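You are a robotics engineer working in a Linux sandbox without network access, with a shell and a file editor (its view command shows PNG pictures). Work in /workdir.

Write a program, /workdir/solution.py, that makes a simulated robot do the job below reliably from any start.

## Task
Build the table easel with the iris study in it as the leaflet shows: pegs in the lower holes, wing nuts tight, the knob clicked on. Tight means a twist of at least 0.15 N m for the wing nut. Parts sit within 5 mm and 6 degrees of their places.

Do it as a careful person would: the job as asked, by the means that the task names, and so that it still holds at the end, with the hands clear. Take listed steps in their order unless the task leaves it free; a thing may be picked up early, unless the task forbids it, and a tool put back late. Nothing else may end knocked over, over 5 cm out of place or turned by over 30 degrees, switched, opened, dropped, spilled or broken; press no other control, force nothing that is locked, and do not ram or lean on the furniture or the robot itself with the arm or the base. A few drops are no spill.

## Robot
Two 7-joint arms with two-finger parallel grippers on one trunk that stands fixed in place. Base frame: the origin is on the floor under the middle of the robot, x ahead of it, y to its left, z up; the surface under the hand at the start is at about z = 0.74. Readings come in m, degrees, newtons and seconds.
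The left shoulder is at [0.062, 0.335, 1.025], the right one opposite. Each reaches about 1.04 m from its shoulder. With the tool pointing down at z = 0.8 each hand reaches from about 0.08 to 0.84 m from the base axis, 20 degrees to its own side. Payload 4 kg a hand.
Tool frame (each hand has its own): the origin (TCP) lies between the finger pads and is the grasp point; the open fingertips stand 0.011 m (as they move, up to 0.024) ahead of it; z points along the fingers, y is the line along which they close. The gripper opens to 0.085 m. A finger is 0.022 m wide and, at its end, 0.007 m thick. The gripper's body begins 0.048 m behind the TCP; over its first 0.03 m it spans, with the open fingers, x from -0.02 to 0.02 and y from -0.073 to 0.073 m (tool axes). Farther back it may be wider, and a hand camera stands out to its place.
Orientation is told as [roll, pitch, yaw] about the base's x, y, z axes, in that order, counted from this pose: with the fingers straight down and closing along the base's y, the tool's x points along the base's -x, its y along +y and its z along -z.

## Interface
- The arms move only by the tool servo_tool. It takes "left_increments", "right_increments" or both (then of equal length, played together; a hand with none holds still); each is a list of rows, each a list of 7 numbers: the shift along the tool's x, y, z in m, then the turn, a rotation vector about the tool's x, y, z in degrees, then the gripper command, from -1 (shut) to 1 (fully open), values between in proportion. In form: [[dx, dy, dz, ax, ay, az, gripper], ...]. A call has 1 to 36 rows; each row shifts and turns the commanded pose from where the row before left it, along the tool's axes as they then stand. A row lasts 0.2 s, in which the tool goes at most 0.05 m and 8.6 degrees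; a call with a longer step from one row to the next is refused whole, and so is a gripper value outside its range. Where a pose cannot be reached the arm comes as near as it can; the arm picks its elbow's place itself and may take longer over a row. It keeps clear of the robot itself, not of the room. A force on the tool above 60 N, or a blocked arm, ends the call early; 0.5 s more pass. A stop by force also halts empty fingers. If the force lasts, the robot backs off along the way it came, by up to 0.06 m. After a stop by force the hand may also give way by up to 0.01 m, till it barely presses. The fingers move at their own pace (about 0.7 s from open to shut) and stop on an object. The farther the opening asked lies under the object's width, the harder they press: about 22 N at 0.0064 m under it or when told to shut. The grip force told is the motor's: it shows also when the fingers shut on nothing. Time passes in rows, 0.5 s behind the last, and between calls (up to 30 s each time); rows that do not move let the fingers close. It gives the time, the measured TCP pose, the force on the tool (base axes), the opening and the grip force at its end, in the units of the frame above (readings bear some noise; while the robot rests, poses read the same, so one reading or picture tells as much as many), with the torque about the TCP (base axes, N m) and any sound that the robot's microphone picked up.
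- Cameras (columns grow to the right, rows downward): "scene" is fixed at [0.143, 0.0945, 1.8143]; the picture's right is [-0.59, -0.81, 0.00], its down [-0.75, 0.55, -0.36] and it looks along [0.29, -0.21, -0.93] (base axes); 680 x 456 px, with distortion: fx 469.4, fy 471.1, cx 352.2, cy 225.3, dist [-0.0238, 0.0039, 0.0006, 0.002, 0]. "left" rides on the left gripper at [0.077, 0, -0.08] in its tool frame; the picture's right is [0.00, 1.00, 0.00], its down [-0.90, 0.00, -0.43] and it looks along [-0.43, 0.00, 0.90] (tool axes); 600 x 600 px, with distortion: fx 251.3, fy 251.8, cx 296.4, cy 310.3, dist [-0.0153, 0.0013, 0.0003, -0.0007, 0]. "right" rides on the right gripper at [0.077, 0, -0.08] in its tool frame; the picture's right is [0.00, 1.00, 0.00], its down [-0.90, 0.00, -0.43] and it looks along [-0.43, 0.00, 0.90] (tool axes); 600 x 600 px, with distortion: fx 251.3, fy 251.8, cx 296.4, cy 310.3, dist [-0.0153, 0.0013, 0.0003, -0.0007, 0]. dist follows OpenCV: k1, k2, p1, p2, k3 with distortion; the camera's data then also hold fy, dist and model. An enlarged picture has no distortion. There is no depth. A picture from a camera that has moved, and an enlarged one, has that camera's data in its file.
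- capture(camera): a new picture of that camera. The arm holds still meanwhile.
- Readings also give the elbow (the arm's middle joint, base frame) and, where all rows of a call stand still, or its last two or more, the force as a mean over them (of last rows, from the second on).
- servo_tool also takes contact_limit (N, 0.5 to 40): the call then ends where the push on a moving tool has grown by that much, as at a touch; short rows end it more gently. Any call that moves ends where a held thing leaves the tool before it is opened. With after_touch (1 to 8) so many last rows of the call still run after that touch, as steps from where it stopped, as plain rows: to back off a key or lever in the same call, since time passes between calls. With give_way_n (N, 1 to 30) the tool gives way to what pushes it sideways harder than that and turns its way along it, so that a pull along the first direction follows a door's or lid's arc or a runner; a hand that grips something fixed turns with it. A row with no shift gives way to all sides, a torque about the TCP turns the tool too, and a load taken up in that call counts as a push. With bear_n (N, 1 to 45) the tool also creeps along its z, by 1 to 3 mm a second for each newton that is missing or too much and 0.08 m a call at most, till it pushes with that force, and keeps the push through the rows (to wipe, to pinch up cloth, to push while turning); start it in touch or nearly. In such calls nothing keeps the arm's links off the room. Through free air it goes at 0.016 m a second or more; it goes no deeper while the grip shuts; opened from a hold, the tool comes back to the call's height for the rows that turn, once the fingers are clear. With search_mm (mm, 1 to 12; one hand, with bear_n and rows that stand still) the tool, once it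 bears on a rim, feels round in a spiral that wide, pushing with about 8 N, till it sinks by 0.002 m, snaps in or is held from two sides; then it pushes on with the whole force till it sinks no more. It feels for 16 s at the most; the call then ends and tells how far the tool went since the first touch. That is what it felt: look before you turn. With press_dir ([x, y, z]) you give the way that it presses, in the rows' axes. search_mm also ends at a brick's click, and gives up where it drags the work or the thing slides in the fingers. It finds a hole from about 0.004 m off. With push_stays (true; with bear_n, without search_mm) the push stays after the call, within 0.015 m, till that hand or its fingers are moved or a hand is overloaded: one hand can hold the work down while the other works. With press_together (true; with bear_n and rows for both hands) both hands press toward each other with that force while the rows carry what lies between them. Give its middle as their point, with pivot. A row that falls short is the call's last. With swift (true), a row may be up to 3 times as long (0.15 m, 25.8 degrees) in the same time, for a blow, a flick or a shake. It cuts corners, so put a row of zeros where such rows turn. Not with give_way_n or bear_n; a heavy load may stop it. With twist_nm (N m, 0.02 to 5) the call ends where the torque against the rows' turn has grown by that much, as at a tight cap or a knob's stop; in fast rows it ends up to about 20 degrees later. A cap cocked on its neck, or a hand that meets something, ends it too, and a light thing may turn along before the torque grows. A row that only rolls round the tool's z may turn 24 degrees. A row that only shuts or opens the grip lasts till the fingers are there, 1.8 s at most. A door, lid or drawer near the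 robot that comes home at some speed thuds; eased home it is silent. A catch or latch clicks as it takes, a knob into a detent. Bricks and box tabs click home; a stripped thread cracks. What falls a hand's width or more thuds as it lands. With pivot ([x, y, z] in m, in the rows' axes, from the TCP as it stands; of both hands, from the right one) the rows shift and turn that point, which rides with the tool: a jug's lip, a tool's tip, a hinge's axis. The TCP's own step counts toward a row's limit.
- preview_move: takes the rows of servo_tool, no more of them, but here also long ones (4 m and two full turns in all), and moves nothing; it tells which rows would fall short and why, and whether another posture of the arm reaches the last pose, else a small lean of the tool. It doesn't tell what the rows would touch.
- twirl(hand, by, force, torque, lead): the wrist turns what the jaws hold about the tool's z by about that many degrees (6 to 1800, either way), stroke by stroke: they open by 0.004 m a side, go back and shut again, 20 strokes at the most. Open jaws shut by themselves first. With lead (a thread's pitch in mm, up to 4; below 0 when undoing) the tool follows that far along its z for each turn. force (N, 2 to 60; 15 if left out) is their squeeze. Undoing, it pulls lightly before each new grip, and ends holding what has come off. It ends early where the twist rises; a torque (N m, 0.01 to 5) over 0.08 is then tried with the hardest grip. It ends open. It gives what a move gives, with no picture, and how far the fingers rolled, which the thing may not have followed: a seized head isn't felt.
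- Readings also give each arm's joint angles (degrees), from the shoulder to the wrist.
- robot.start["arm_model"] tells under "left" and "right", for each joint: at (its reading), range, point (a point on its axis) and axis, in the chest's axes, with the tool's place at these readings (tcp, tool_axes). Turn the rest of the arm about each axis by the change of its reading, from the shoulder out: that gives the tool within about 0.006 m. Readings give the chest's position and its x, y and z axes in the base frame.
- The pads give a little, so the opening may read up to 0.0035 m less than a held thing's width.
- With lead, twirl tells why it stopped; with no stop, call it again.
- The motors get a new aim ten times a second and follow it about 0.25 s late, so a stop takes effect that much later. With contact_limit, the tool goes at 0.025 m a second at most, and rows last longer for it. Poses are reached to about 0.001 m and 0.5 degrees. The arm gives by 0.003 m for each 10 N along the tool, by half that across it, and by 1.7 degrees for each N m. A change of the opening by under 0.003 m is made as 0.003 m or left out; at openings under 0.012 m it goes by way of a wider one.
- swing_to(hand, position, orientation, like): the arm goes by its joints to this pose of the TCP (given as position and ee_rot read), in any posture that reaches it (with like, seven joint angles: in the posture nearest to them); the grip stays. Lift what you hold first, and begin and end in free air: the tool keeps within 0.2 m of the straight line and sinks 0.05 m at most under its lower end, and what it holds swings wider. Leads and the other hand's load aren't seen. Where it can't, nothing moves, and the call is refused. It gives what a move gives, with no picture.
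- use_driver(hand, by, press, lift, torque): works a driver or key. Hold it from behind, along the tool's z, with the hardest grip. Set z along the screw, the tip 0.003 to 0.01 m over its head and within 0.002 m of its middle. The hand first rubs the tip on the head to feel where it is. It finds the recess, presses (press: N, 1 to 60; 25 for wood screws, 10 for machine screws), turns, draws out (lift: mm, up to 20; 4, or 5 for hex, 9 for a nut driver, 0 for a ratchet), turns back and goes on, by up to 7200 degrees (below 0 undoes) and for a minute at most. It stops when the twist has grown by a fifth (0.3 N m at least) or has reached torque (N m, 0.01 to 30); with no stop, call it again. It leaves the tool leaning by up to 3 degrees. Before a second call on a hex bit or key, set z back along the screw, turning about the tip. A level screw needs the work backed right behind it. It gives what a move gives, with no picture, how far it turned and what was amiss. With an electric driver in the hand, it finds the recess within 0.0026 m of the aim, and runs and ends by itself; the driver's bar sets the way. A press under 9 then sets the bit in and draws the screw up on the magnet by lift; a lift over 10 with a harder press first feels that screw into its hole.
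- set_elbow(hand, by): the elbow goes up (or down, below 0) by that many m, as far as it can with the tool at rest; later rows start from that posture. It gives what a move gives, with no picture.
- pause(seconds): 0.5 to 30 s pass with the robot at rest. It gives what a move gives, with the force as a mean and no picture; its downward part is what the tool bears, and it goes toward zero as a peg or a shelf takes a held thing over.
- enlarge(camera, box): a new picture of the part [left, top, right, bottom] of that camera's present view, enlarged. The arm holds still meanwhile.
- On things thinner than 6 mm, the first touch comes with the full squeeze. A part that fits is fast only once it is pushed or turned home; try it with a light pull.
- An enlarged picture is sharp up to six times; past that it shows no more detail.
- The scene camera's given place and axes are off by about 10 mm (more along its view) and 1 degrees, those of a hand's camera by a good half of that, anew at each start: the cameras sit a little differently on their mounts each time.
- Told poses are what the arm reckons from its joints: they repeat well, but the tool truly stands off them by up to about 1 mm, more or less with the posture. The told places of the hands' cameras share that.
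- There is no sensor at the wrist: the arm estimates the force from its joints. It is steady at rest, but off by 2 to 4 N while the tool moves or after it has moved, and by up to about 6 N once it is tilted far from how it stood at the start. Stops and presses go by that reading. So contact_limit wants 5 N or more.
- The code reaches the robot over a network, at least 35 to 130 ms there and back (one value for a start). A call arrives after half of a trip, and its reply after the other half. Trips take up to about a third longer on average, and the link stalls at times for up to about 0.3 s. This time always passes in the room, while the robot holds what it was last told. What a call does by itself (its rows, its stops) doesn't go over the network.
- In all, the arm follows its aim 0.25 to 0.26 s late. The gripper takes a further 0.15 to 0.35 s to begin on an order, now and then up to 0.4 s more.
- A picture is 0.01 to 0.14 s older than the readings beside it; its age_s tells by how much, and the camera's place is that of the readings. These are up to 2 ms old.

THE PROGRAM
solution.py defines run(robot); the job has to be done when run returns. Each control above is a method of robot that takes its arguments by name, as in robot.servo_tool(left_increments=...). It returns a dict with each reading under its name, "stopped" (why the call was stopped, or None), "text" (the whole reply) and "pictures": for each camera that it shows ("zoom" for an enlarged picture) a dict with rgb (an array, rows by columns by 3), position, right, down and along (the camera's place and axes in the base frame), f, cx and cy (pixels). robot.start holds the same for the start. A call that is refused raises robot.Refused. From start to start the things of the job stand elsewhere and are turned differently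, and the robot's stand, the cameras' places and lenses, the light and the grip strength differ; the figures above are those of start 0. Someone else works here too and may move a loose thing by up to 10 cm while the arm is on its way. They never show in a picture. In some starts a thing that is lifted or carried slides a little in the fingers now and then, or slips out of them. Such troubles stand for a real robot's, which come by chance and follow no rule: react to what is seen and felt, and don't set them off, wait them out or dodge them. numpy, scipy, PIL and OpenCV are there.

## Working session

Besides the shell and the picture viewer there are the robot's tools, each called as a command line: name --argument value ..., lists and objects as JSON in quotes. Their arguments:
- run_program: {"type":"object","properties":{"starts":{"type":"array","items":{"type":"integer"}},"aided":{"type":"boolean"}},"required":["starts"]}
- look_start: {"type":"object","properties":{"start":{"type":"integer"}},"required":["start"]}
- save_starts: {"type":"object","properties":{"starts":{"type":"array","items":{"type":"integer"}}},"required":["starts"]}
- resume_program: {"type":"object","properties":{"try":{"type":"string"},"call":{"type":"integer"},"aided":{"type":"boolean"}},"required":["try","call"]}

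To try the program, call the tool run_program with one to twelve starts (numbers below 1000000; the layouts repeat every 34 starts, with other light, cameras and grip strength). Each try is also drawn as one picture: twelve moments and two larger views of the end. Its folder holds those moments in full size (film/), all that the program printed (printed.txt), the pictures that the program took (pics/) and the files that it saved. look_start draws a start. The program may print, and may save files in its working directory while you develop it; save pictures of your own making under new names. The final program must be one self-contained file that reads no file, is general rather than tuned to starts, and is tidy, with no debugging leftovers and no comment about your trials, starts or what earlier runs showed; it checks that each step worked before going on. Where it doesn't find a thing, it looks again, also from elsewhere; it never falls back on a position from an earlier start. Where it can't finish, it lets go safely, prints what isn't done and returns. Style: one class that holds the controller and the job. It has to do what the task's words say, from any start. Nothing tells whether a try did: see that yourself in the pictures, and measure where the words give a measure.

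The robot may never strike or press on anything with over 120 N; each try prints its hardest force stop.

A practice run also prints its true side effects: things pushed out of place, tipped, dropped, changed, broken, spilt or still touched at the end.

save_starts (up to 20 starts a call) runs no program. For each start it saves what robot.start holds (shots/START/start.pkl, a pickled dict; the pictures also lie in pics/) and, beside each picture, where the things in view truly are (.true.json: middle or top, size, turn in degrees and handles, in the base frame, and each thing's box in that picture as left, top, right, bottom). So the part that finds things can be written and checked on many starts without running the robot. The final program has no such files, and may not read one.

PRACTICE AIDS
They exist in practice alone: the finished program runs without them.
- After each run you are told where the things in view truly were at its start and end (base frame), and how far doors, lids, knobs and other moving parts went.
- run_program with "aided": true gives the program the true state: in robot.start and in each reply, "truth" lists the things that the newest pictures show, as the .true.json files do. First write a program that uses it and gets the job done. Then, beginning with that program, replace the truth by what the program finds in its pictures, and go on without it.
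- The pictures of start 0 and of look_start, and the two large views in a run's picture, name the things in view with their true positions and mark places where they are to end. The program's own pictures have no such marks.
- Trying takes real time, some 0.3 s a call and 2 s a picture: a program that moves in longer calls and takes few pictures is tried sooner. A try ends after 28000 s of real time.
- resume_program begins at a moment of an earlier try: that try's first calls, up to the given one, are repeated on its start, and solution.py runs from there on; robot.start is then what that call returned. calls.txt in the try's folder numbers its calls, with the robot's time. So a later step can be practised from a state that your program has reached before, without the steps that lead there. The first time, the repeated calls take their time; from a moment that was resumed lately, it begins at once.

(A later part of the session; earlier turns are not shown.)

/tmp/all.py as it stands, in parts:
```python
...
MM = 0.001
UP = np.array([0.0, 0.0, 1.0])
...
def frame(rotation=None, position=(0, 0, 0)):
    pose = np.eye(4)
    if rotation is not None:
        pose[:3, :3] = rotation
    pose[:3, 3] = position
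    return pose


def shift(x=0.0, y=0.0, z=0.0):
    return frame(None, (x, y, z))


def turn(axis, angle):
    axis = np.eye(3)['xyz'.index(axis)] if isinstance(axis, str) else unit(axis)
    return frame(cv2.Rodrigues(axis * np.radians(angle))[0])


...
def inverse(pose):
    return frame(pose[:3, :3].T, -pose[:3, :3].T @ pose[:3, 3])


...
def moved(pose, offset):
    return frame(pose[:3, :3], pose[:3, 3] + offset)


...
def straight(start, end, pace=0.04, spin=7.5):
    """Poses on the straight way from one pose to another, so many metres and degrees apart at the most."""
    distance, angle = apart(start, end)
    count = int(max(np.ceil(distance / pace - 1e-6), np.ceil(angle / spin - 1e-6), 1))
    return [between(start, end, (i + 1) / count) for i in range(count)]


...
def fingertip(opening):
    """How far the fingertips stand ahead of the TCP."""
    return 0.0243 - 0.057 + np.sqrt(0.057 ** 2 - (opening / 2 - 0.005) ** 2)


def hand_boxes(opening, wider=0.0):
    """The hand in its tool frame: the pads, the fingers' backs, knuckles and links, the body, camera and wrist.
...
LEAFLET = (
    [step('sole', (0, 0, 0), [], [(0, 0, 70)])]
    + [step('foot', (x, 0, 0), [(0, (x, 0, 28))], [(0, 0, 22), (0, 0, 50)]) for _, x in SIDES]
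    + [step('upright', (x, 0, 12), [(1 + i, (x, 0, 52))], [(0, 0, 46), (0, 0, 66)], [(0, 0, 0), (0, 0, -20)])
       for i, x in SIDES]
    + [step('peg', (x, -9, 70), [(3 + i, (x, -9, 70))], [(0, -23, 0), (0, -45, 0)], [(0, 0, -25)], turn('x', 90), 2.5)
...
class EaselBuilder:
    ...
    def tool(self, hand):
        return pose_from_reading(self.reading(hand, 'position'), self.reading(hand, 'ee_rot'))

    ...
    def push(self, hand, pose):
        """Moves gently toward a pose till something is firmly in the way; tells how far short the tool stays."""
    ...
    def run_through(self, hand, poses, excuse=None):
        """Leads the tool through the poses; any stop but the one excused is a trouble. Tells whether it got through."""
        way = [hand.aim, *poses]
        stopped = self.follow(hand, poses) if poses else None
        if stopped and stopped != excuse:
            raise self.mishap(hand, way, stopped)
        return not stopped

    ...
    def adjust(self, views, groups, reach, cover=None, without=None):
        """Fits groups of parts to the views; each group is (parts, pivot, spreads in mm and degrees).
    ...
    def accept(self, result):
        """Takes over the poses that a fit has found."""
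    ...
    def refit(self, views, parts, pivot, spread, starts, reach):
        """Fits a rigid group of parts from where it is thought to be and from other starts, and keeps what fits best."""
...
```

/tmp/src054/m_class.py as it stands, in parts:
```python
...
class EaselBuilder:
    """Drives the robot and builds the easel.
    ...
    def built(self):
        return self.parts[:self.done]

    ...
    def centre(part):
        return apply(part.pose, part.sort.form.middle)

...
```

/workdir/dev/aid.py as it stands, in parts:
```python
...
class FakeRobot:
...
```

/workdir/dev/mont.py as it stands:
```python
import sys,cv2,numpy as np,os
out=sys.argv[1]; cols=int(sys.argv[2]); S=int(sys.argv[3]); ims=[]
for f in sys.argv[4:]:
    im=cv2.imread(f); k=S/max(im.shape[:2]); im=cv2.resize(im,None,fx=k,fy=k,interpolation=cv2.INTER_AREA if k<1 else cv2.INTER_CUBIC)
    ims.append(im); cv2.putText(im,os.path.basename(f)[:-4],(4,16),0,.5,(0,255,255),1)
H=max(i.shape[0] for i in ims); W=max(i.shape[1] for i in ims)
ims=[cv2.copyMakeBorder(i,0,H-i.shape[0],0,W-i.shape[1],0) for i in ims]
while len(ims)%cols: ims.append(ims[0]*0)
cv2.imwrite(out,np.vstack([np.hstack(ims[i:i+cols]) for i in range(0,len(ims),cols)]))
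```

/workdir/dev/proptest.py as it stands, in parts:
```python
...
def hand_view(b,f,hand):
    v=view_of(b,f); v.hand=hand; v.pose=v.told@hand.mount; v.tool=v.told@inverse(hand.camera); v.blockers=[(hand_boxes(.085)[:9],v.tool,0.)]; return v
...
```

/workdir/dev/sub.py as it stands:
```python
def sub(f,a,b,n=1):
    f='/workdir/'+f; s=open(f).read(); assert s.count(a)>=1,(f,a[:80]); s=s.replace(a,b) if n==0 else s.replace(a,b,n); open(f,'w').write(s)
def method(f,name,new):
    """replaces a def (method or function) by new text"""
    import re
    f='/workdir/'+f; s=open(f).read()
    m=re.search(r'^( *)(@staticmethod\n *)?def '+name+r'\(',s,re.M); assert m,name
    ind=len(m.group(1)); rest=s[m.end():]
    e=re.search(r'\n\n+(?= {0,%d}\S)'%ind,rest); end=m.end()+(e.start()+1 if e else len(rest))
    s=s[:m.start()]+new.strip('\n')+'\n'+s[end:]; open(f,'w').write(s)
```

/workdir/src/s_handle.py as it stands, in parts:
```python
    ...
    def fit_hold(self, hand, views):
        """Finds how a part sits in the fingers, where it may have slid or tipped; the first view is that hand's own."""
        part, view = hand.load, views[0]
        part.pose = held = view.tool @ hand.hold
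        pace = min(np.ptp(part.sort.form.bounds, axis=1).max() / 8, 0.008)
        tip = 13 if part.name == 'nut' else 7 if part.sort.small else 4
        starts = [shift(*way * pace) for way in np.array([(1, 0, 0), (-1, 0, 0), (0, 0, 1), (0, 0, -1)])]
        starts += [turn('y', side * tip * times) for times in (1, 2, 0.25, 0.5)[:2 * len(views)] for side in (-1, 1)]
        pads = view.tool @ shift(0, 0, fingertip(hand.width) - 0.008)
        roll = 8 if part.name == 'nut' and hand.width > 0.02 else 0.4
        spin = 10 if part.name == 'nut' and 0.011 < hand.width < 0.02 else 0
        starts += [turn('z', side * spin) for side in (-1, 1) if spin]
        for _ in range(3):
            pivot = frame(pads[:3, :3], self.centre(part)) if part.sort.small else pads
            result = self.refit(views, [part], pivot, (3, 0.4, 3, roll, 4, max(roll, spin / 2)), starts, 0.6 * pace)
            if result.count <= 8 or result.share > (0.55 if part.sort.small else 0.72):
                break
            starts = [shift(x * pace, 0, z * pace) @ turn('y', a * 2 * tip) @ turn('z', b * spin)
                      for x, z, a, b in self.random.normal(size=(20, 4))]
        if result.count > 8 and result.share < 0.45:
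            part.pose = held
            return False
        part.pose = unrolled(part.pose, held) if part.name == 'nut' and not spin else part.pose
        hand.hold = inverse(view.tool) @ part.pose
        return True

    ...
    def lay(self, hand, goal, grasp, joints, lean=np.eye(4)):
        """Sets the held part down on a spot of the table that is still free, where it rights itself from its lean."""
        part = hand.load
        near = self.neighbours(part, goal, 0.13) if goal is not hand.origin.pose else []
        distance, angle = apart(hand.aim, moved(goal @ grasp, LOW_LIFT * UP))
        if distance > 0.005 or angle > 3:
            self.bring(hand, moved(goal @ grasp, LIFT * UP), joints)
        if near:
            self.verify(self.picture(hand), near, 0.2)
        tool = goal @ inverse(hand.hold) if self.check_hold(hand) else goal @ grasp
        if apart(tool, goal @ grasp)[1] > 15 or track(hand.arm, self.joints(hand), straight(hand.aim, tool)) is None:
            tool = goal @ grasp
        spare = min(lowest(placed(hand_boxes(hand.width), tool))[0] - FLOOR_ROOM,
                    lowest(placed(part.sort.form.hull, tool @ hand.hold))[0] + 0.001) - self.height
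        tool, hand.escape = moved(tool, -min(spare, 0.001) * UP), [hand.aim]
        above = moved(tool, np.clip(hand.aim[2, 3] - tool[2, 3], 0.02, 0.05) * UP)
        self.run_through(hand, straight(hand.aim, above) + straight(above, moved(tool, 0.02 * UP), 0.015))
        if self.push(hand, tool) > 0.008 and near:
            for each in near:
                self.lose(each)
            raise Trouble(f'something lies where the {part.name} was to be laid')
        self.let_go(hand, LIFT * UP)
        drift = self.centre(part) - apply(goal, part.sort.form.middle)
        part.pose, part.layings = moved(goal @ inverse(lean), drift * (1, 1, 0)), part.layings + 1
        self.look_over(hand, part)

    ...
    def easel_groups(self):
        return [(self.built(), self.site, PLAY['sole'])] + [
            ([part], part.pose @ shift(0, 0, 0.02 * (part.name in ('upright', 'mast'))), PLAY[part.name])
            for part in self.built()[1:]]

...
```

View /tmp/m1.png

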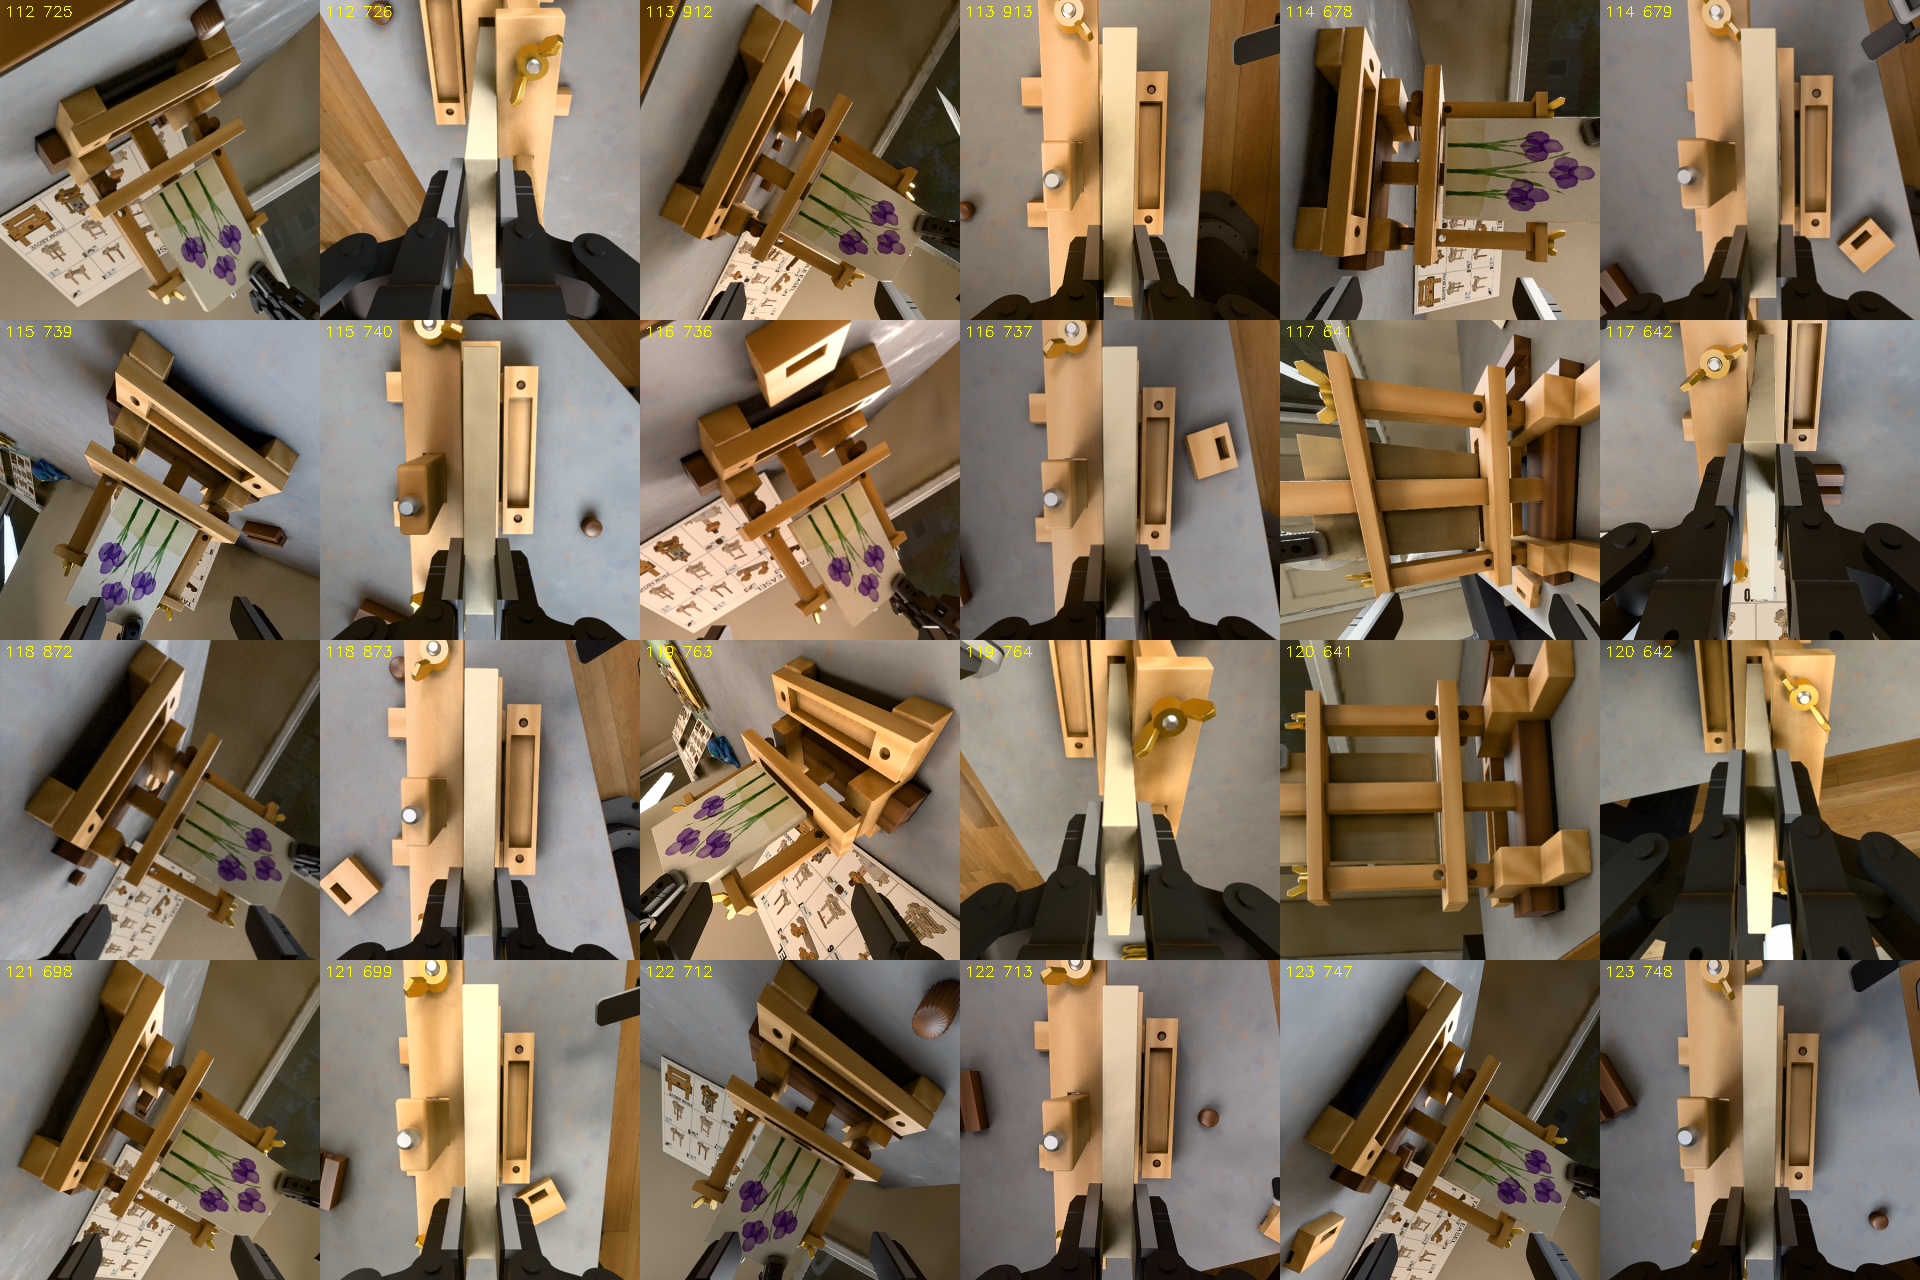

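```bash
cd /workdir; export OMP_NUM_THREADS=1; grep -n "RACK" src/*.py | cut -c1-170; sed -n 136,152p src/r_survey.py; grep -n "def feel_load" -A26 src/n_move.py | tail -16; grep -n "def bring" -A14 src/n_move.py; python3 dev/mont.py /tmp/m2.png 3 600 runs/058_start117/pics/624_zoom.png runs/058_start117/pics/721_zoom.png runs/058_start117/pics/640_zoom.png
```

```text
src/m_class.py:35:RACK = block(72, 52, (-6, 13))
src/m_class.py:36:RACK_FLOOR = 0.006
src/r_survey.py:68:            rest = moved(rest, RACK_FLOOR * UP) if name == 'study' and rest[2, 2] > 0.9 else rest
src/r_survey.py:144:                        self.fixtures['rack'] = placed(RACK[None], part.pose)[0]
                       if each.pose is not None and clearance(hull, hull_at(each.sort, each.pose))[0] < -0.003]
                if (part and guess.mark > least and clearance(hull, self.table.leaflet)[0] > -0.01
                        and all(any_way and each.sort.small > small and self.number(each) >= self.done for each in met)):
                    for each in met:
                        self.lose(each)
                    part.pose, part.last, part.rolled = guess.pose, None, guess.rolled
                    part.pose = self.likeliest(part, views, sag).pose
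                    if part.name == 'study' and part.pose[2, 2] > 0.9:
                        self.fixtures['rack'] = placed(RACK[None], part.pose)[0]

    def find_room(self):
        """Looks till the table's edges and the leaflet show well, and returns the view that shows them."""
        for hand in (None, None, *self.hands):
            spot = hand and self.viewpoint([hand], self.middle, 0.5, (20, 40), self.obstacles(), slant_cost)
            if spot:
                self.bring(hand, spot.pose, spot.joints)
            view = self.picture(hand)
69-                raise Trouble(f'the {part.name} has tipped in the fingers')
70-            hand.load = None
71-            self.lose(part)
72-            raise Trouble(f'the {part.name} slipped out of the fingers')
73-
74-    def go(self, hand, pose, pace=0.04, **options):
75-        return self.follow(hand, straight(hand.aim, pose, pace), **options)
76-
77-    def push(self, hand, pose):
78-        """Moves gently toward a pose till something is firmly in the way; tells how far short the tool stays."""
79-        left = np.inf
80-        for _ in range(5):
81-            stopped = self.go(hand, pose, 0.005, contact_limit=TOUCH)
82-            before, left = left, apart(self.tool(hand), pose)[0]
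83-            if not stopped or left < 0.0025 or before - left < 0.001:
84-                break
```

View /tmp/m2.png

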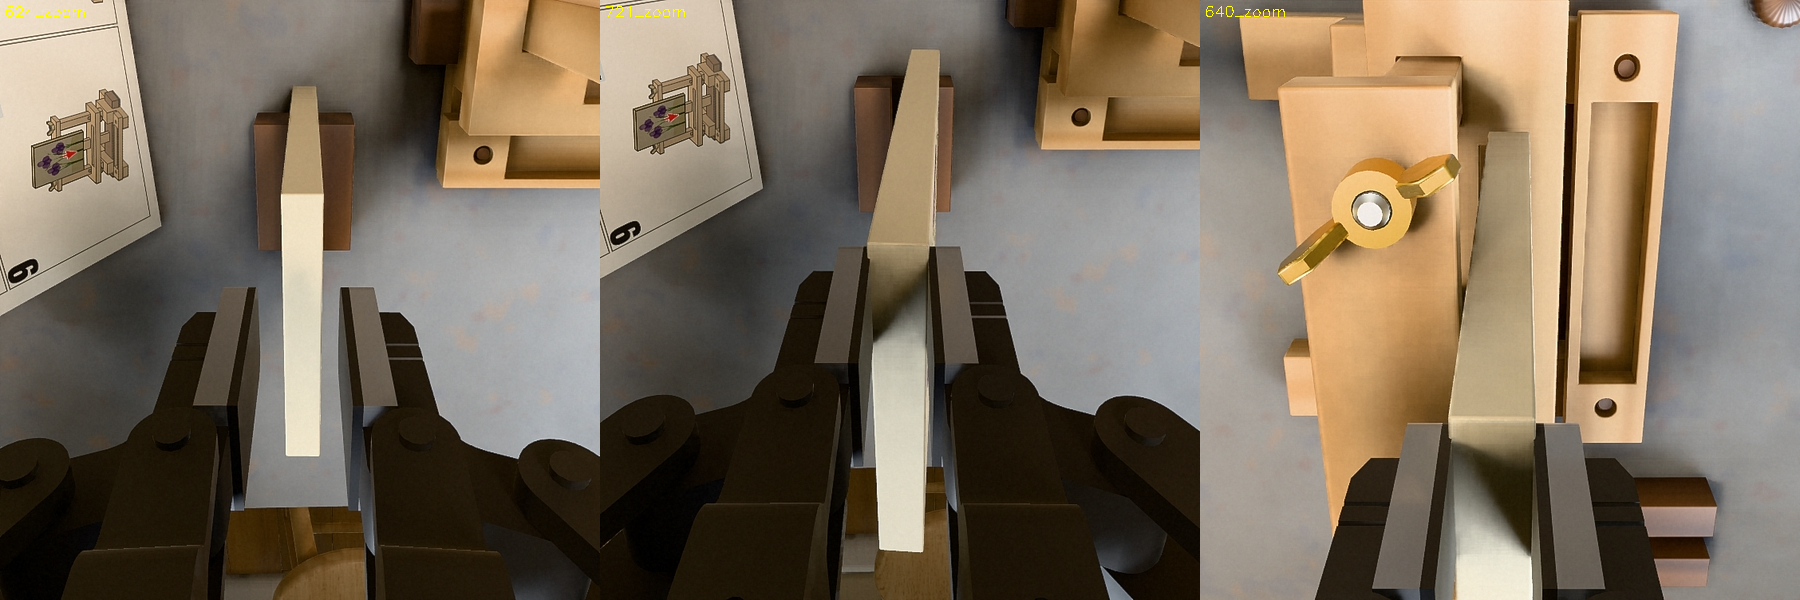

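```bash
cd /workdir; export OMP_NUM_THREADS=1; sed -n 25,45p src/m_class.py; python3 - <<'E'
exec(open('/workdir/dev/sub.py').read())
sub('src/s_handle.py',"""        starts += [turn('z', side * spin) for side in (-1, 1) if spin]
""","""        starts += [turn('z', side * spin) for side in (-1, 1) if spin]
        lean = 1.3 if part.name == 'study' else 0
        starts += [turn('x', times * lean) for times in (-1, 1, -2, 2, -3, 3) if lean]
""")
sub('src/s_handle.py',"""turn('y', a * 2 * tip) @ turn('z', b * spin)
                      for x, z, a, b in self.random.normal(size=(20, 4))]
""","""turn('y', a * 2 * tip) @ turn('z', b * spin) @ turn('x', b * lean)
                      for x, z, a, b in self.random.normal(size=(20, 4))]
""")
sub('src/s_handle.py',"""        self.run_through(hand, straight(hand.aim, above) + straight(above, moved(tool, 0.02 * UP), 0.015))
        if self.push(hand, tool) > 0.008 and near:
""","""        for aside in RACK_TRIES if part.name == 'study' else (0,):
            low = tool @ shift(y=aside * MM)
            self.run_through(hand, straight(hand.aim, above) + straight(above, moved(low, 0.02 * UP), 0.015))
            caught = self.push(hand, low) > 0.008
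            if not caught:
                break
        if caught and near:
""")
sub('src/m_class.py',"""RACK_FLOOR = 0.006
""","""RACK_FLOOR = 0.006
RACK_TRIES = (0, 1.5, -1.5, 3, -3, 4.5, -4.5, 0)  # mm to the side, at which the study feels for its rack's slot
""")
E
cat > dev/leantest4.py <<'E'
exec(open('/workdir/dev/proptest.py').read().split("CASES=")[0])
old={}; exec(''.join(open(f).read() for f in sorted(glob.glob('/workdir/old/src058/[a-z]_*.py'))),old)
C={112:((.585,-.05,-60),(720,724,731)),113:((.542,.006,-44),(907,911,919)),114:((.585,-.075,-60),(673,677,684)),115:((.59,-.05,-89),(734,738,746)),116:((.613,-.075,-60),(731,735,742)),117:((.584,.054,-137.2),(635,640,649,657,706,714)),118:((.564,.002,-61),(867,871,880,886)),119:((.492,-.404,-98),(758,762,770)),120:((.537,.01,-149),(636,640,647)),121:((.636,-.149,-46),(693,697,704)),122:((.539,.127,-61),(707,711,718)),123:((.565,-.047,-61),(742,746,753))}
for n in map(int,sys.argv[1].split(',')):
    (x,y,a),ks=C[n]; b=EaselBuilder(FakeRobot(n%34)); b.height=.74; site=shift(x,y,.74)@turn('z',a)
    hand,other=b.hands; study=b.parts[13]; P=shift(0,0,fingertip(.012)-.008)
    def reset():
        b.site=site; b.done=13; study.pose=None
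        for p,s in zip(b.parts[:13],LEAFLET): p.pose=site@s.seat
    def load(k,h,w):
        v=hand_view(b,f'/workdir/runs/058_start{n}/pics/{k:03d}_zoom.png',h); v.blockers=[(hand_boxes(w)[:9],v.tool,0.)]; return v
    def easel(v):
        reset(); r=b.refit([v],b.built(),site,(6,6,6,.7,.7,1.5),[shift(*d*f) for d in np.vstack([np.eye(3),-np.eye(3)]) for f in (.004,.009)],.006); return b.site,r.share
    def triple(k):
        v,s,w=load(k,hand,.012),load(k+1,other,.085),load(k+2,hand,.012)
        s.blockers+=[(hand_boxes(.012)[:9],v.tool,-.004)]
        there,q1=easel(s); here,q2=easel(v); s.pose=here@inverse(there)@s.pose
        for each,eye in b.adjust([v,s],b.easel_groups(),.005).eyes: each.pose=eye
        return [v,s,w]
    vs=triple(ks[0]); study.pose=b.site@shift(0,-.04,.035)@LEAFLET[13].seat
    r=b.refit(vs,[study],vs[0].tool@P,(5,4,5,.3,3,.5),[shift(xx,yy,z) for xx in (-.008,0,.008) for yy in (-.004,0,.004) for z in (-.006,0,.006)],.006)
    h0=inverse(vs[0].tool)@study.pose; hand.load,hand.width=study,.012
    print(n,'first',r.count,round(r.share,2),np.round(np.degrees(h0[:3,1]),1),'pads',np.round(1e3*(inverse(h0)@P)[:3,3],1))
    for k in ks[1:]:
        vs=triple(k); out=[]
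        for f in (old['EaselBuilder'].fit_hold,EaselBuilder.fit_hold):
            hand.hold=h0; b.random=np.random.default_rng(0); t=time.time(); ok=f(b,hand,vs); t=time.time()-t
            r=b.adjust(vs,[([study],vs[0].tool,(.01,)*6)],.002)
            out.append(f"{ok} {np.round(np.degrees(hand.hold[[0,2],1]),1)} bottom {np.round(1e3*hand.hold[:3,3],1)} {r.share:.2f} {t:.1f}s")
        print('   ',k,' | '.join(out))
E
python3 dev/leantest4.py 117,112,113,114,115,116 > /tmp/l1.txt 2>&1 & python3 dev/leantest4.py 118,119,120,121,122,123 > /tmp/l2.txt 2>&1; wait; cat /tmp/l1.txt /tmp/l2.txt
```

```text
LOW_LIFT = 0.022
FLOOR_ROOM = 0.0007
GRAZE = 0.0025
TOUCH = 6.0
PATIENCE = 45
OUT_OF_REACH = 'its way is out of reach'
HANDY = np.array([0.47, -0.05])
CAMERA = frame(Rotation.from_matrix([[0, -0.902, -0.431], [1, 0, 0], [0, -0.431, 0.902]]).as_matrix(), (0.077, 0, -0.08))
CAMERA_PLAY = (2, 2, 2, 0.3, 0.3, 0.3)
EASEL_ROOM = np.array([block(214, 54, (0, 28)), block(180, (-88, 78), (0, 52))])
RACK = block(72, 52, (-6, 13))
RACK_FLOOR = 0.006
CHEST = block((-150, 155), 920, (780, 905))
POLE = block(80, 80, (905, 1900))

# The places beside its measured middle where a seat may truly lie.
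OFFSETS = plane_grid(np.zeros(3), 0.00301, 0.0001)[..., :2]

# How high, in mm, the ledge's two holes are over the uprights' tops: at first, with one end in, and with both.
LEDGE_SLANTS = ((3, 10), (-5, 3), (-9, -4.5))

117 first 399 0.72 [ -0.4 -57.3   0.1] pads [ 37.3  -2.4 149.4]
    640 True [-0.2  1.1] bottom [-23.2   0.8 169.6] 0.89 0.5s | True [-0.2  1.1] bottom [-23.2   0.8 169.6] 0.89 0.8s
    649 True [-0.2  0.7] bottom [-23.4  -0.2 168.6] 0.49 2.0s | True [-0.3  2.9] bottom [-24.2   5.4 168.1] 0.83 0.7s
    657 True [-0.1  0.7] bottom [-17.4  -0.1 166.4] 0.48 2.3s | True [-0.2  3.2] bottom [-24.5   6.1 167.6] 0.82 0.8s
    706 True [-0.3  0.7] bottom [-27.9  -0.4 168.7] 0.52 2.2s | True [-0.2  3.9] bottom [-26.4   8.  167.8] 0.92 1.6s
    714 True [-0.1  0.8] bottom [-26.9  -0.3 168.1] 0.51 2.1s | True [-0.2  3.9] bottom [-26.8   7.8 167.4] 0.87 1.5s
112 first 490 0.72 [-0.2 57.3  0.7] pads [-32.    6.  149.4]
    724 True [-0.5  0.6] bottom [ -4.   -7.7 167.6] 0.68 2.1s | True [-0.5  0.6] bottom [ -4.   -7.7 167.6] 0.68 2.5s
    731 True [0.1 0.9] bottom [-12.9  -8.9 173.7] 0.79 1.3s | True [-0.5  1.1] bottom [-11.9  -9.1 168.4] 0.70 2.3s
113 first 452 0.91 [ -0.2 -57.3   0.8] pads [-39.6   5.6 141.5]
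    911 True [-0.1  0.7] bottom [  0.2   7.4 162.2] 0.81 0.5s | True [-0.1  0.7] bottom [  0.2   7.4 162.2] 0.81 0.7s
    919 True [-0.1  0.7] bottom [ -0.9   7.4 162.1] 0.80 0.5s | True [ 0.6 -2.9] bottom [  0.5  -2.  162.3] 0.86 0.7s
114 first 466 0.82 [ -0.4 -57.3  -0.3] pads [-42.   -8.  140.8]
    677 True [-0.3 -0.3] bottom [ -1.5  -9.  164.3] 0.74 0.6s | True [-0.3 -0.3] bottom [ -1.5  -9.  164.3] 0.74 0.8s
    684 True [-0.5 -0.4] bottom [  0.1  -8.7 162.7] 0.75 0.6s | True [-0.5 -0.4] bottom [  0.1  -8.7 162.7] 0.75 0.9s
115 first 418 0.83 [ -0.  -57.3   0.7] pads [-29.2   0.7 142.3]
    738 True [-0.   0.6] bottom [-10.4   2.4 161.1] 0.84 0.5s | True [-0.   0.6] bottom [-10.4   2.4 161.1] 0.84 0.7s
    746 True [0.  0.6] bottom [-10.1   2.4 161.5] 0.86 0.5s | True [0.  0.6] bottom [-10.1   2.4 161.5] 0.86 0.7s
116 first 486 0.91 [ -0.7 -57.3   0.9] pads [-37.1   3.9 140.1]
    735 True [-0.7  0.7] bottom [  0.2   5.9 161.2] 0.88 0.6s | True [-0.7  0.7] bottom [  0.2   5.9 161.2] 0.88 0.8s
    742 True [-0.9  0.6] bottom [  0.1   5.6 160.4] 0.95 0.6s | True [-0.9  0.6] bottom [  0.1   5.6 160.4] 0.95 0.8s
118 first 482 0.9 [  0.8 -57.3   0. ] pads [-34.2  -0.9 149.9]
    871 True [ 0.8 -0. ] bottom [-11.9  -1.2 169.2] 0.89 0.5s | True [ 0.8 -0. ] bottom [-11.9  -1.2 169.2] 0.89 0.8s
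    880 True [0.8 0. ] bottom [-12.   -0.9 170. ] 0.88 0.5s | True [0.8 0. ] bottom [-12.   -0.9 170. ] 0.88 0.8s
    886 True [0.7 0. ] bottom [-12.3  -1.  169.5] 0.86 0.5s | True [0.6 1.2] bottom [-10.4   2.  169.8] 0.91 0.7s
119 first 497 0.95 [-0.2 57.3  0.5] pads [-29.   -0.6 134.3]
    762 True [-0.3  0.6] bottom [  6.6  -0.8 153.1] 0.93 0.5s | True [-0.3  0.6] bottom [  6.6  -0.8 153.1] 0.93 0.8s
    770 True [-0.2  0.5] bottom [  7.7  -0.6 152.8] 0.94 0.5s | True [-0.2  0.5] bottom [  7.7  -0.6 152.8] 0.94 0.7s
120 first 310 0.8 [ 1.3 57.3  0.1] pads [-49.9  -3.5 120.3]
    640 True [1.3 0.1] bottom [-46.2   4.3 138.5] 0.75 0.5s | True [1.3 0.1] bottom [-46.2   4.3 138.5] 0.75 0.7s
    647 True [1.3 0.1] bottom [-48.1   4.5 139.9] 0.82 0.5s | True [1.3 0.1] bottom [-48.1   4.5 139.9] 0.82 0.8s
121 first 464 0.84 [ -0.5 -57.3   0.8] pads [-38.9   0.6 126.2]
    697 True [-0.5  0.8] bottom [  7.6   2.6 148. ] 0.80 0.5s | True [-0.5  0.8] bottom [  7.6   2.6 148. ] 0.80 0.7s
    704 True [-0.6  0.9] bottom [  6.6   2.7 150. ] 0.88 0.5s | True [-0.6  0.9] bottom [  6.6   2.7 150. ] 0.88 0.7s
122 first 421 0.85 [  0.4 -57.3   1.3] pads [-32.2   0.9 136.1]
    711 True [0.5 1.1] bottom [ -4.5   3.6 156.1] 0.87 0.5s | True [0.5 1.1] bottom [ -4.5   3.6 156.1] 0.87 0.8s
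    718 True [0.4 1.1] bottom [ -4.4   3.6 155.5] 0.91 0.5s | True [0.4 1.1] bottom [ -4.4   3.6 155.5] 0.91 0.7s
123 first 481 0.88 [  0.1 -57.3   0.5] pads [-39.6  -0.5 131.8]
    746 True [0.2 0.7] bottom [  3.4   1.3 152.8] 0.68 2.4s | True [-0.1  1.9] bottom [  4.    4.4 152.8] 0.70 2.6s
    753 True [0.1 0.5] bottom [  2.6   0.8 153.1] 0.83 0.6s | True [0.1 0.5] bottom [  2.6   0.8 153.1] 0.83 0.8s
```

```bash
cd /workdir; export OMP_NUM_THREADS=1; python3 - <<'E'
exec(open('/workdir/dev/sub.py').read())
sub('src/s_handle.py',"""        lean = 1.3 if part.name == 'study' else 0
        starts += [turn('x', times * lean) for times in (-1, 1, -2, 2, -3, 3) if lean]
""","")
sub('src/s_handle.py'," @ turn('x', b * lean)","")
sub('src/s_handle.py',"""        for _ in range(3):
            pivot = frame(pads[:3, :3], self.centre(part)) if part.sort.small else pads
            result = self.refit(views, [part], pivot, (3, 0.4, 3, roll, 4, max(roll, spin / 2)), starts, 0.6 * pace)
            if result.count <= 8 or result.share > (0.55 if part.sort.small else 0.72):
                break
""","""        spread = (3, 0.4, 3, roll, 4, max(roll, spin / 2))
        for _ in range(3):
            pivot = frame(pads[:3, :3], self.centre(part)) if part.sort.small else pads
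            result = self.refit(views, [part], pivot, spread, starts, 0.6 * pace)
            if part.name == 'study' and result.share <= 0.72:
                plain, part.pose = result, held
                leaning = self.refit(views, [part], pivot, spread, [turn('x', lean) for lean in STUDY_LEANS], 0.6 * pace)
                result = leaning if leaning.share > plain.share + 0.15 else plain
                self.accept(result)
            if result.count <= 8 or result.share > (0.55 if part.sort.small else 0.72):
                break
""")
sub('src/m_class.py',"""RACK_TRIES = (0, 1.5, -1.5, 3, -3, 4.5, -4.5, 0)  # mm to the side, at which the study feels for its rack's slot
""","")
sub('src/m_class.py',"""# The places beside its measured middle""","""# How far, in degrees, a study that hangs by its very edge may lean toward a finger.
STUDY_LEANS = (-1.3, 1.3, -2.6, 2.6, -4, 4)

# How far to the side, in mm, the study feels for the slot of its rack when it is put back.
RACK_TRIES = (0, 1.5, -1.5, 3, -3, 4.5, -4.5, 0)

# The places beside its measured middle""")
s=open('/workdir/dev/leantest4.py').read()
s+="""    if n==117:
        v=load(721,hand,.012); out=[]
        for f in (old['EaselBuilder'].fit_hold,EaselBuilder.fit_hold):
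            hand.hold=h0; b.random=np.random.default_rng(0); ok=f(b,hand,[v]); r=b.adjust([v],[([study],v.tool,(.01,)*6)],.002)
            print('    721',ok,np.round(np.degrees(hand.hold[[0,2],1]),1),round(r.share,2))
"""
open('/workdir/dev/leantest4.py','w').write(s)
E
python3 dev/leantest4.py 117,112,113,114,115,116 > /tmp/l1.txt 2>&1 & python3 dev/leantest4.py 118,119,120,121,122,123 > /tmp/l2.txt 2>&1; wait; cat /tmp/l1.txt /tmp/l2.txt | sed 's/bottom//g' | cut -c1-140
```

```text
117 first 399 0.72 [ -0.4 -57.3   0.1] pads [ 37.3  -2.4 149.4]
    640 True [-0.2  1.1]  [-23.2   0.8 169.6] 0.89 0.5s | True [-0.2  1.1]  [-23.2   0.8 169.6] 0.89 0.5s
    649 True [-0.2  0.7]  [-23.4  -0.2 168.6] 0.49 2.1s | True [-0.3  2.9]  [-24.3   5.3 168. ] 0.83 0.8s
    657 True [-0.1  0.7]  [-17.4  -0.1 166.4] 0.48 2.0s | True [-0.2  3.2]  [-24.5   6.1 167.6] 0.82 0.7s
    706 True [-0.3  0.7]  [-27.9  -0.4 168.7] 0.52 2.1s | True [-0.1  3.9]  [-26.8   7.8 167.9] 0.91 1.5s
    714 True [-0.1  0.8]  [-26.9  -0.3 168.1] 0.51 2.0s | True [-0.2  3.8]  [-26.8   7.7 167.4] 0.87 1.7s
    721 True [-0.4  0.4] 0.57
    721 True [-0.4  3.9] 0.83
112 first 490 0.72 [-0.2 57.3  0.7] pads [-32.    6.  149.4]
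    724 True [-0.5  0.6]  [ -4.   -7.7 167.6] 0.68 2.1s | True [-0.5  0.6]  [ -4.   -7.7 167.6] 0.68 3.0s
    731 True [0.1 0.9]  [-12.9  -8.9 173.7] 0.79 1.3s | True [0.1 0.9]  [-12.9  -8.9 173.7] 0.79 1.5s
113 first 452 0.91 [ -0.2 -57.3   0.8] pads [-39.6   5.6 141.5]
    911 True [-0.1  0.7]  [  0.2   7.4 162.2] 0.81 0.5s | True [-0.1  0.7]  [  0.2   7.4 162.2] 0.81 0.5s
    919 True [-0.1  0.7]  [ -0.9   7.4 162.1] 0.80 0.5s | True [-0.1  0.7]  [ -0.9   7.4 162.1] 0.80 0.5s
114 first 466 0.82 [ -0.4 -57.3  -0.3] pads [-42.   -8.  140.8]
    677 True [-0.3 -0.3]  [ -1.5  -9.  164.3] 0.74 0.5s | True [-0.3 -0.3]  [ -1.5  -9.  164.3] 0.74 0.5s
    684 True [-0.5 -0.4]  [  0.1  -8.7 162.7] 0.75 0.5s | True [-0.5 -0.4]  [  0.1  -8.7 162.7] 0.75 0.5s
115 first 418 0.83 [ -0.  -57.3   0.7] pads [-29.2   0.7 142.3]
    738 True [-0.   0.6]  [-10.4   2.4 161.1] 0.84 0.5s | True [-0.   0.6]  [-10.4   2.4 161.1] 0.84 0.5s
    746 True [0.  0.6]  [-10.1   2.4 161.5] 0.86 0.5s | True [0.  0.6]  [-10.1   2.4 161.5] 0.86 0.5s
116 first 486 0.91 [ -0.7 -57.3   0.9] pads [-37.1   3.9 140.1]
    735 True [-0.7  0.7]  [  0.2   5.9 161.2] 0.88 0.6s | True [-0.7  0.7]  [  0.2   5.9 161.2] 0.88 0.5s
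    742 True [-0.9  0.6]  [  0.1   5.6 160.4] 0.95 0.5s | True [-0.9  0.6]  [  0.1   5.6 160.4] 0.95 0.5s
118 first 482 0.9 [  0.8 -57.3   0. ] pads [-34.2  -0.9 149.9]
    871 True [ 0.8 -0. ]  [-11.9  -1.2 169.2] 0.89 0.5s | True [ 0.8 -0. ]  [-11.9  -1.2 169.2] 0.89 0.5s
    880 True [0.8 0. ]  [-12.   -0.9 170. ] 0.88 0.5s | True [0.8 0. ]  [-12.   -0.9 170. ] 0.88 0.5s
    886 True [0.7 0. ]  [-12.3  -1.  169.5] 0.86 0.5s | True [0.7 0. ]  [-12.3  -1.  169.5] 0.86 0.5s
119 first 497 0.95 [-0.2 57.3  0.5] pads [-29.   -0.6 134.3]
    762 True [-0.3  0.6]  [  6.6  -0.8 153.1] 0.93 0.5s | True [-0.3  0.6]  [  6.6  -0.8 153.1] 0.93 0.5s
    770 True [-0.2  0.5]  [  7.7  -0.6 152.8] 0.94 0.5s | True [-0.2  0.5]  [  7.7  -0.6 152.8] 0.94 0.5s
120 first 310 0.8 [ 1.3 57.3  0.1] pads [-49.9  -3.5 120.3]
    640 True [1.3 0.1]  [-46.2   4.3 138.5] 0.75 0.5s | True [1.3 0.1]  [-46.2   4.3 138.5] 0.75 0.5s
    647 True [1.3 0.1]  [-48.1   4.5 139.9] 0.82 0.5s | True [1.3 0.1]  [-48.1   4.5 139.9] 0.82 0.5s
121 first 464 0.84 [ -0.5 -57.3   0.8] pads [-38.9   0.6 126.2]
    697 True [-0.5  0.8]  [  7.6   2.6 148. ] 0.80 0.5s | True [-0.5  0.8]  [  7.6   2.6 148. ] 0.80 0.5s
    704 True [-0.6  0.9]  [  6.6   2.7 150. ] 0.88 0.5s | True [-0.6  0.9]  [  6.6   2.7 150. ] 0.88 0.5s
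122 first 421 0.85 [  0.4 -57.3   1.3] pads [-32.2   0.9 136.1]
    711 True [0.5 1.1]  [ -4.5   3.6 156.1] 0.87 0.5s | True [0.5 1.1]  [ -4.5   3.6 156.1] 0.87 0.5s
    718 True [0.4 1.1]  [ -4.4   3.6 155.5] 0.91 0.5s | True [0.4 1.1]  [ -4.4   3.6 155.5] 0.91 0.5s
123 first 481 0.88 [  0.1 -57.3   0.5] pads [-39.6  -0.5 131.8]
    746 True [0.2 0.7]  [  3.4   1.3 152.8] 0.68 2.2s | True [0.2 0.7]  [  3.4   1.3 152.8] 0.68 3.2s
    753 True [0.1 0.5]  [  2.6   0.8 153.1] 0.83 0.5s | True [0.1 0.5]  [  2.6   0.8 153.1] 0.83 0.5s
```

```bash
cd /workdir; tail -32 runs/058_start116/calls.txt | cut -c1-100; sed -n 104,202p src/n_move.py; grep -n "def bring" -A12 src/*.py | cut -d- -f3-;  grep -n "def park" -A22 src/*.py | cut -d- -f3-
```

```text
774 1314.1 s servo_tool
775 1314.2 s enlarge
776 1321.5 s servo_tool
777 1326.5 s swing_to
778 1331.5 s swing_to
779 1335.2 s servo_tool
780 1336.9 s swing_to
781 1340.9 s servo_tool
782 1342.7 s servo_tool
783 1342.9 s enlarge
784 1346.9 s swing_to
785 1347.0 s enlarge
786 1360.1 s servo_tool
787 1361.5 s servo_tool
788 1361.6 s enlarge
789 1364.4 s servo_tool
790 1366.4 s servo_tool
791 1368.4 s servo_tool
792 1368.5 s enlarge
793 1377.6 s servo_tool
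794 1379.0 s servo_tool
795 1383.0 s swing_to
796 1386.9 s swing_to
797 1388.3 s servo_tool
798 1388.4 s enlarge
799 1391.7 s servo_tool
800 1393.7 s servo_tool
801 1395.7 s servo_tool
802 1395.8 s enlarge
803 1398.7 s servo_tool
804 1402.8 s swing_to
805 1406.8 s swing_to
        tools = forward(hand.arm, np.linspace(start, joints, 13))[0]
        way = tools[:, :3, 3]
        line = np.linspace(way[0], way[-1], 40)
        bow = np.linalg.norm(way[:, None] - line, axis=2).min(1).max()
        reply = None
        if not splits or bow < 0.1 and way[:, 2].min() > line[:, 2].min() - 0.03:
            try:
                reply = self.call('swing_to', hand=hand.name, position=pose[:3, 3].tolist(), orientation=angles_of(pose),
                                  like=joints.tolist())
            except Trouble:
                if splits < 2:
                    raise
        if reply is None:
            middle = (start + joints) / 2
            self.swing(hand, forward(hand.arm, middle)[0], middle, splits - 1)
            self.swing(hand, pose, joints, splits - 1)
            return
        hand.aim, hand.doubt = self.tool(hand), 3.0
        self.feel_load(hand)
        if reply['stopped']:
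            raise self.mishap(hand, tools, reply['stopped'])

    def arm_boxes(self, hand, joints=None):
        joints = self.joints(hand) if joints is None else joints
        return np.concatenate([placed(hand_boxes(hand.opening), forward(hand.arm, joints)[0])[0],
                               link_boxes(hand.arm, joints)[0]])

    def is_free(self, hand, stations, fixed, room=0.02):
        """Whether the arm and its load keep clear from posture to posture; what is near at an end is left by and by."""
        path = np.concatenate([np.linspace(a, b, 2 * len(by_joints(hand.arm, a, b)) + 1)
                               for a, b in zip(stations, stations[1:])])
        tools = forward(hand.arm, path)[0]
        links, gaps = link_boxes(hand.arm, path), []
        movers = placed(hand_boxes(hand.opening if hand.load is None else hand.width), tools)
        if hand.load is not None:
            load = placed(hand.load.sort.form.hull, tools @ hand.hold)
            gaps.append([clearance(a[None], b, 0.03)[0] for a, b in zip(load, links)])
            movers = np.concatenate([movers, load], 1)
        for boxes in (links[:, 1:], movers):
            near = np.minimum(clearance(fixed[:, None], boxes[0]), clearance(fixed[:, None], boxes[-1])) < room / 2
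            gaps += [clearance(boxes, group, 0.03) for group in (fixed[~near], *fixed[near, None])]
        gaps = np.array([*gaps, lowest(movers) - self.height])
        gone = np.cumsum(np.append(0, np.abs(np.diff(movers[:, :, 3], axis=0)).max((1, 2))))
        ends = np.minimum(gaps[:, [0, -1]], room / 2) - 0.002
        needed = np.minimum(ends[:, :1] + 4 * room * gone, ends[:, 1:] + 4 * room * (gone[-1] - gone))
        return bool((gaps >= np.minimum(needed, room)).all())

    def raised(self, hand, joints, by):
        """A posture near this one with the tool higher, and drawn in where the arm is too short."""
        start = forward(hand.arm, joints)[0]
        end = moved(start, by * UP)
        wrist = end[:3, 3] - end[:3, 2] * hand.arm.lengths[2] - hand.arm.shoulder
        spare = np.sqrt(max(0.71 ** 2 - wrist[2] ** 2, 0)) - np.hypot(*wrist[:2])
        path = track(hand.arm, joints, straight(start, moved(end, min(spare, 0) * unit(wrist * (1, 1, 0)))))
        return joints if path is None else path[-1]

    def detours(self, hand, start, end):
        """Postures to go by, the shortest ways first."""
        yield []
        rises = (0, 0.06, 0.13, 0.21, 0.3)
        before, after = ([self.raised(hand, joints, by) if by else joints for by in rises] for joints in (start, end))
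        for i, k in sorted(itertools.product(range(5), repeat=2), key=sum)[1:]:
            yield [before[i]] * (i > 0) + [after[k]] * (k > 0)
        for _ in range(120):
            a, b = before[self.random.integers(5)], after[self.random.integers(5)]
            middle = a + (b - a) * self.random.uniform(0, 1, 7) + self.random.normal(0, 20, 7)
            middle[1] -= self.random.uniform(0, 25)
            yield [a, np.clip(middle, hand.arm.range[:, 0] + 12, hand.arm.range[:, 1] - 12), b]

    def travel(self, hand, pose, joints):
        """Takes the tool through free air to a pose, in about this posture; where the arm strays, plans anew from there."""
        fixed = np.concatenate([self.obstacles(hand.load), self.arm_boxes(self.other(hand))])
        for attempt in range(4):
            start = self.joints(hand)
            ways = (vias for room in (0.02, 0.008) for vias in self.detours(hand, start, joints)
                    if self.is_free(hand, [start, *vias, joints], fixed, room))
            vias = next(ways, None)
            if vias is None:
                break
            queue, now = [], start
            for number, (a, b) in enumerate(zip([start, *vias], [*vias, joints])):
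                tools = list(forward(hand.arm, by_joints(hand.arm, a, b))[0])
                tools[-1] = pose if number == len(vias) else tools[-1]
                path = None if attempt else track(hand.arm, now, tools)
                if path is not None and np.abs(path[-1] - b).max() < 35 and path[:, 5].min() * path[:, 5].max() > 0:
                    queue, now = queue + tools + tools[-1:], path[-1]
                    continue
                if not (self.run_through(hand, queue, OUT_OF_REACH)
                        and self.is_free(hand, [self.joints(hand), b], fixed, 0.008)):
                    queue = []
                    break
                self.swing(hand, tools[-1], b)
                queue, now = [], self.joints(hand)
            self.run_through(hand, queue, OUT_OF_REACH)
            distance, angle = apart(self.tool(hand), pose)
            if distance < 0.005 and angle < 3 and (attempt > 1 or np.abs(self.joints(hand) - joints).max() < 50):
                return
        raise Trouble(f'the {hand.name} arm finds no free way')

src/r_survey.py:25:    def bring(self, hand, pose, joints):
        """Takes a hand to a pose over the table, with the other one out of the way."""
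        self.park(self.other(hand))
        self.travel(hand, pose, joints)

    def read_room(self, view):
        """Finds the table's edges and the leaflet in a view; tells whether they showed well."""
        corner, lengths = table_corner(view, self.middle, np.arange(-60, 91))
        spots = plane_grid(self.middle, 0.7, 0.01).reshape(-1, 3)
        local = apply(inverse(corner), spots)
        yaws = heading(corner[:3, 0]) - 90 + np.arange(-36, 37, 2.0)
        paper = tone_map(view, 'paper')
        board, score = best_places(view, (paper - np.nanpercentile(paper, 30)) / 0.25, board_outline(),
src/r_survey.py:21:    def park(self, hand):
        if apart(self.tool(hand), hand.rest.pose)[0] > 0.02:
            self.travel(hand, hand.rest.pose, hand.rest.joints)

    def bring(self, hand, pose, joints):
        """Takes a hand to a pose over the table, with the other one out of the way."""
        self.park(self.other(hand))
        self.travel(hand, pose, joints)

    def read_room(self, view):
        """Finds the table's edges and the leaflet in a view; tells whether they showed well."""
        corner, lengths = table_corner(view, self.middle, np.arange(-60, 91))
        spots = plane_grid(self.middle, 0.7, 0.01).reshape(-1, 3)
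        local = apply(inverse(corner), spots)
        yaws = heading(corner[:3, 0]) - 90 + np.arange(-36, 37, 2.0)
        paper = tone_map(view, 'paper')
        board, score = best_places(view, (paper - np.nanpercentile(paper, 30)) / 0.25, board_outline(),
                                   spots[(local[:, 0] > 0.25) & (local[:, 1] < -0.1)], yaws, 1)[0]
        depth = apply(inverse(corner), board[:3, 3])[0] + 0.19
        self.fixtures['leaflet'] = np.concatenate([placed(block(440, (-8, 30), (-10, 310))[None], board @ BOARD_LEAN)[0],
                                                   placed(block(440, (60, 260), (0, 100))[None], board)[0]])
        self.table = Record(pose=corner, depth=depth, leaflet=self.fixtures['leaflet'])
        self.fixtures['wall'] = placed(block((0, 500), 3000, (-700, 1500))[None], corner @ shift(depth))[0]
```

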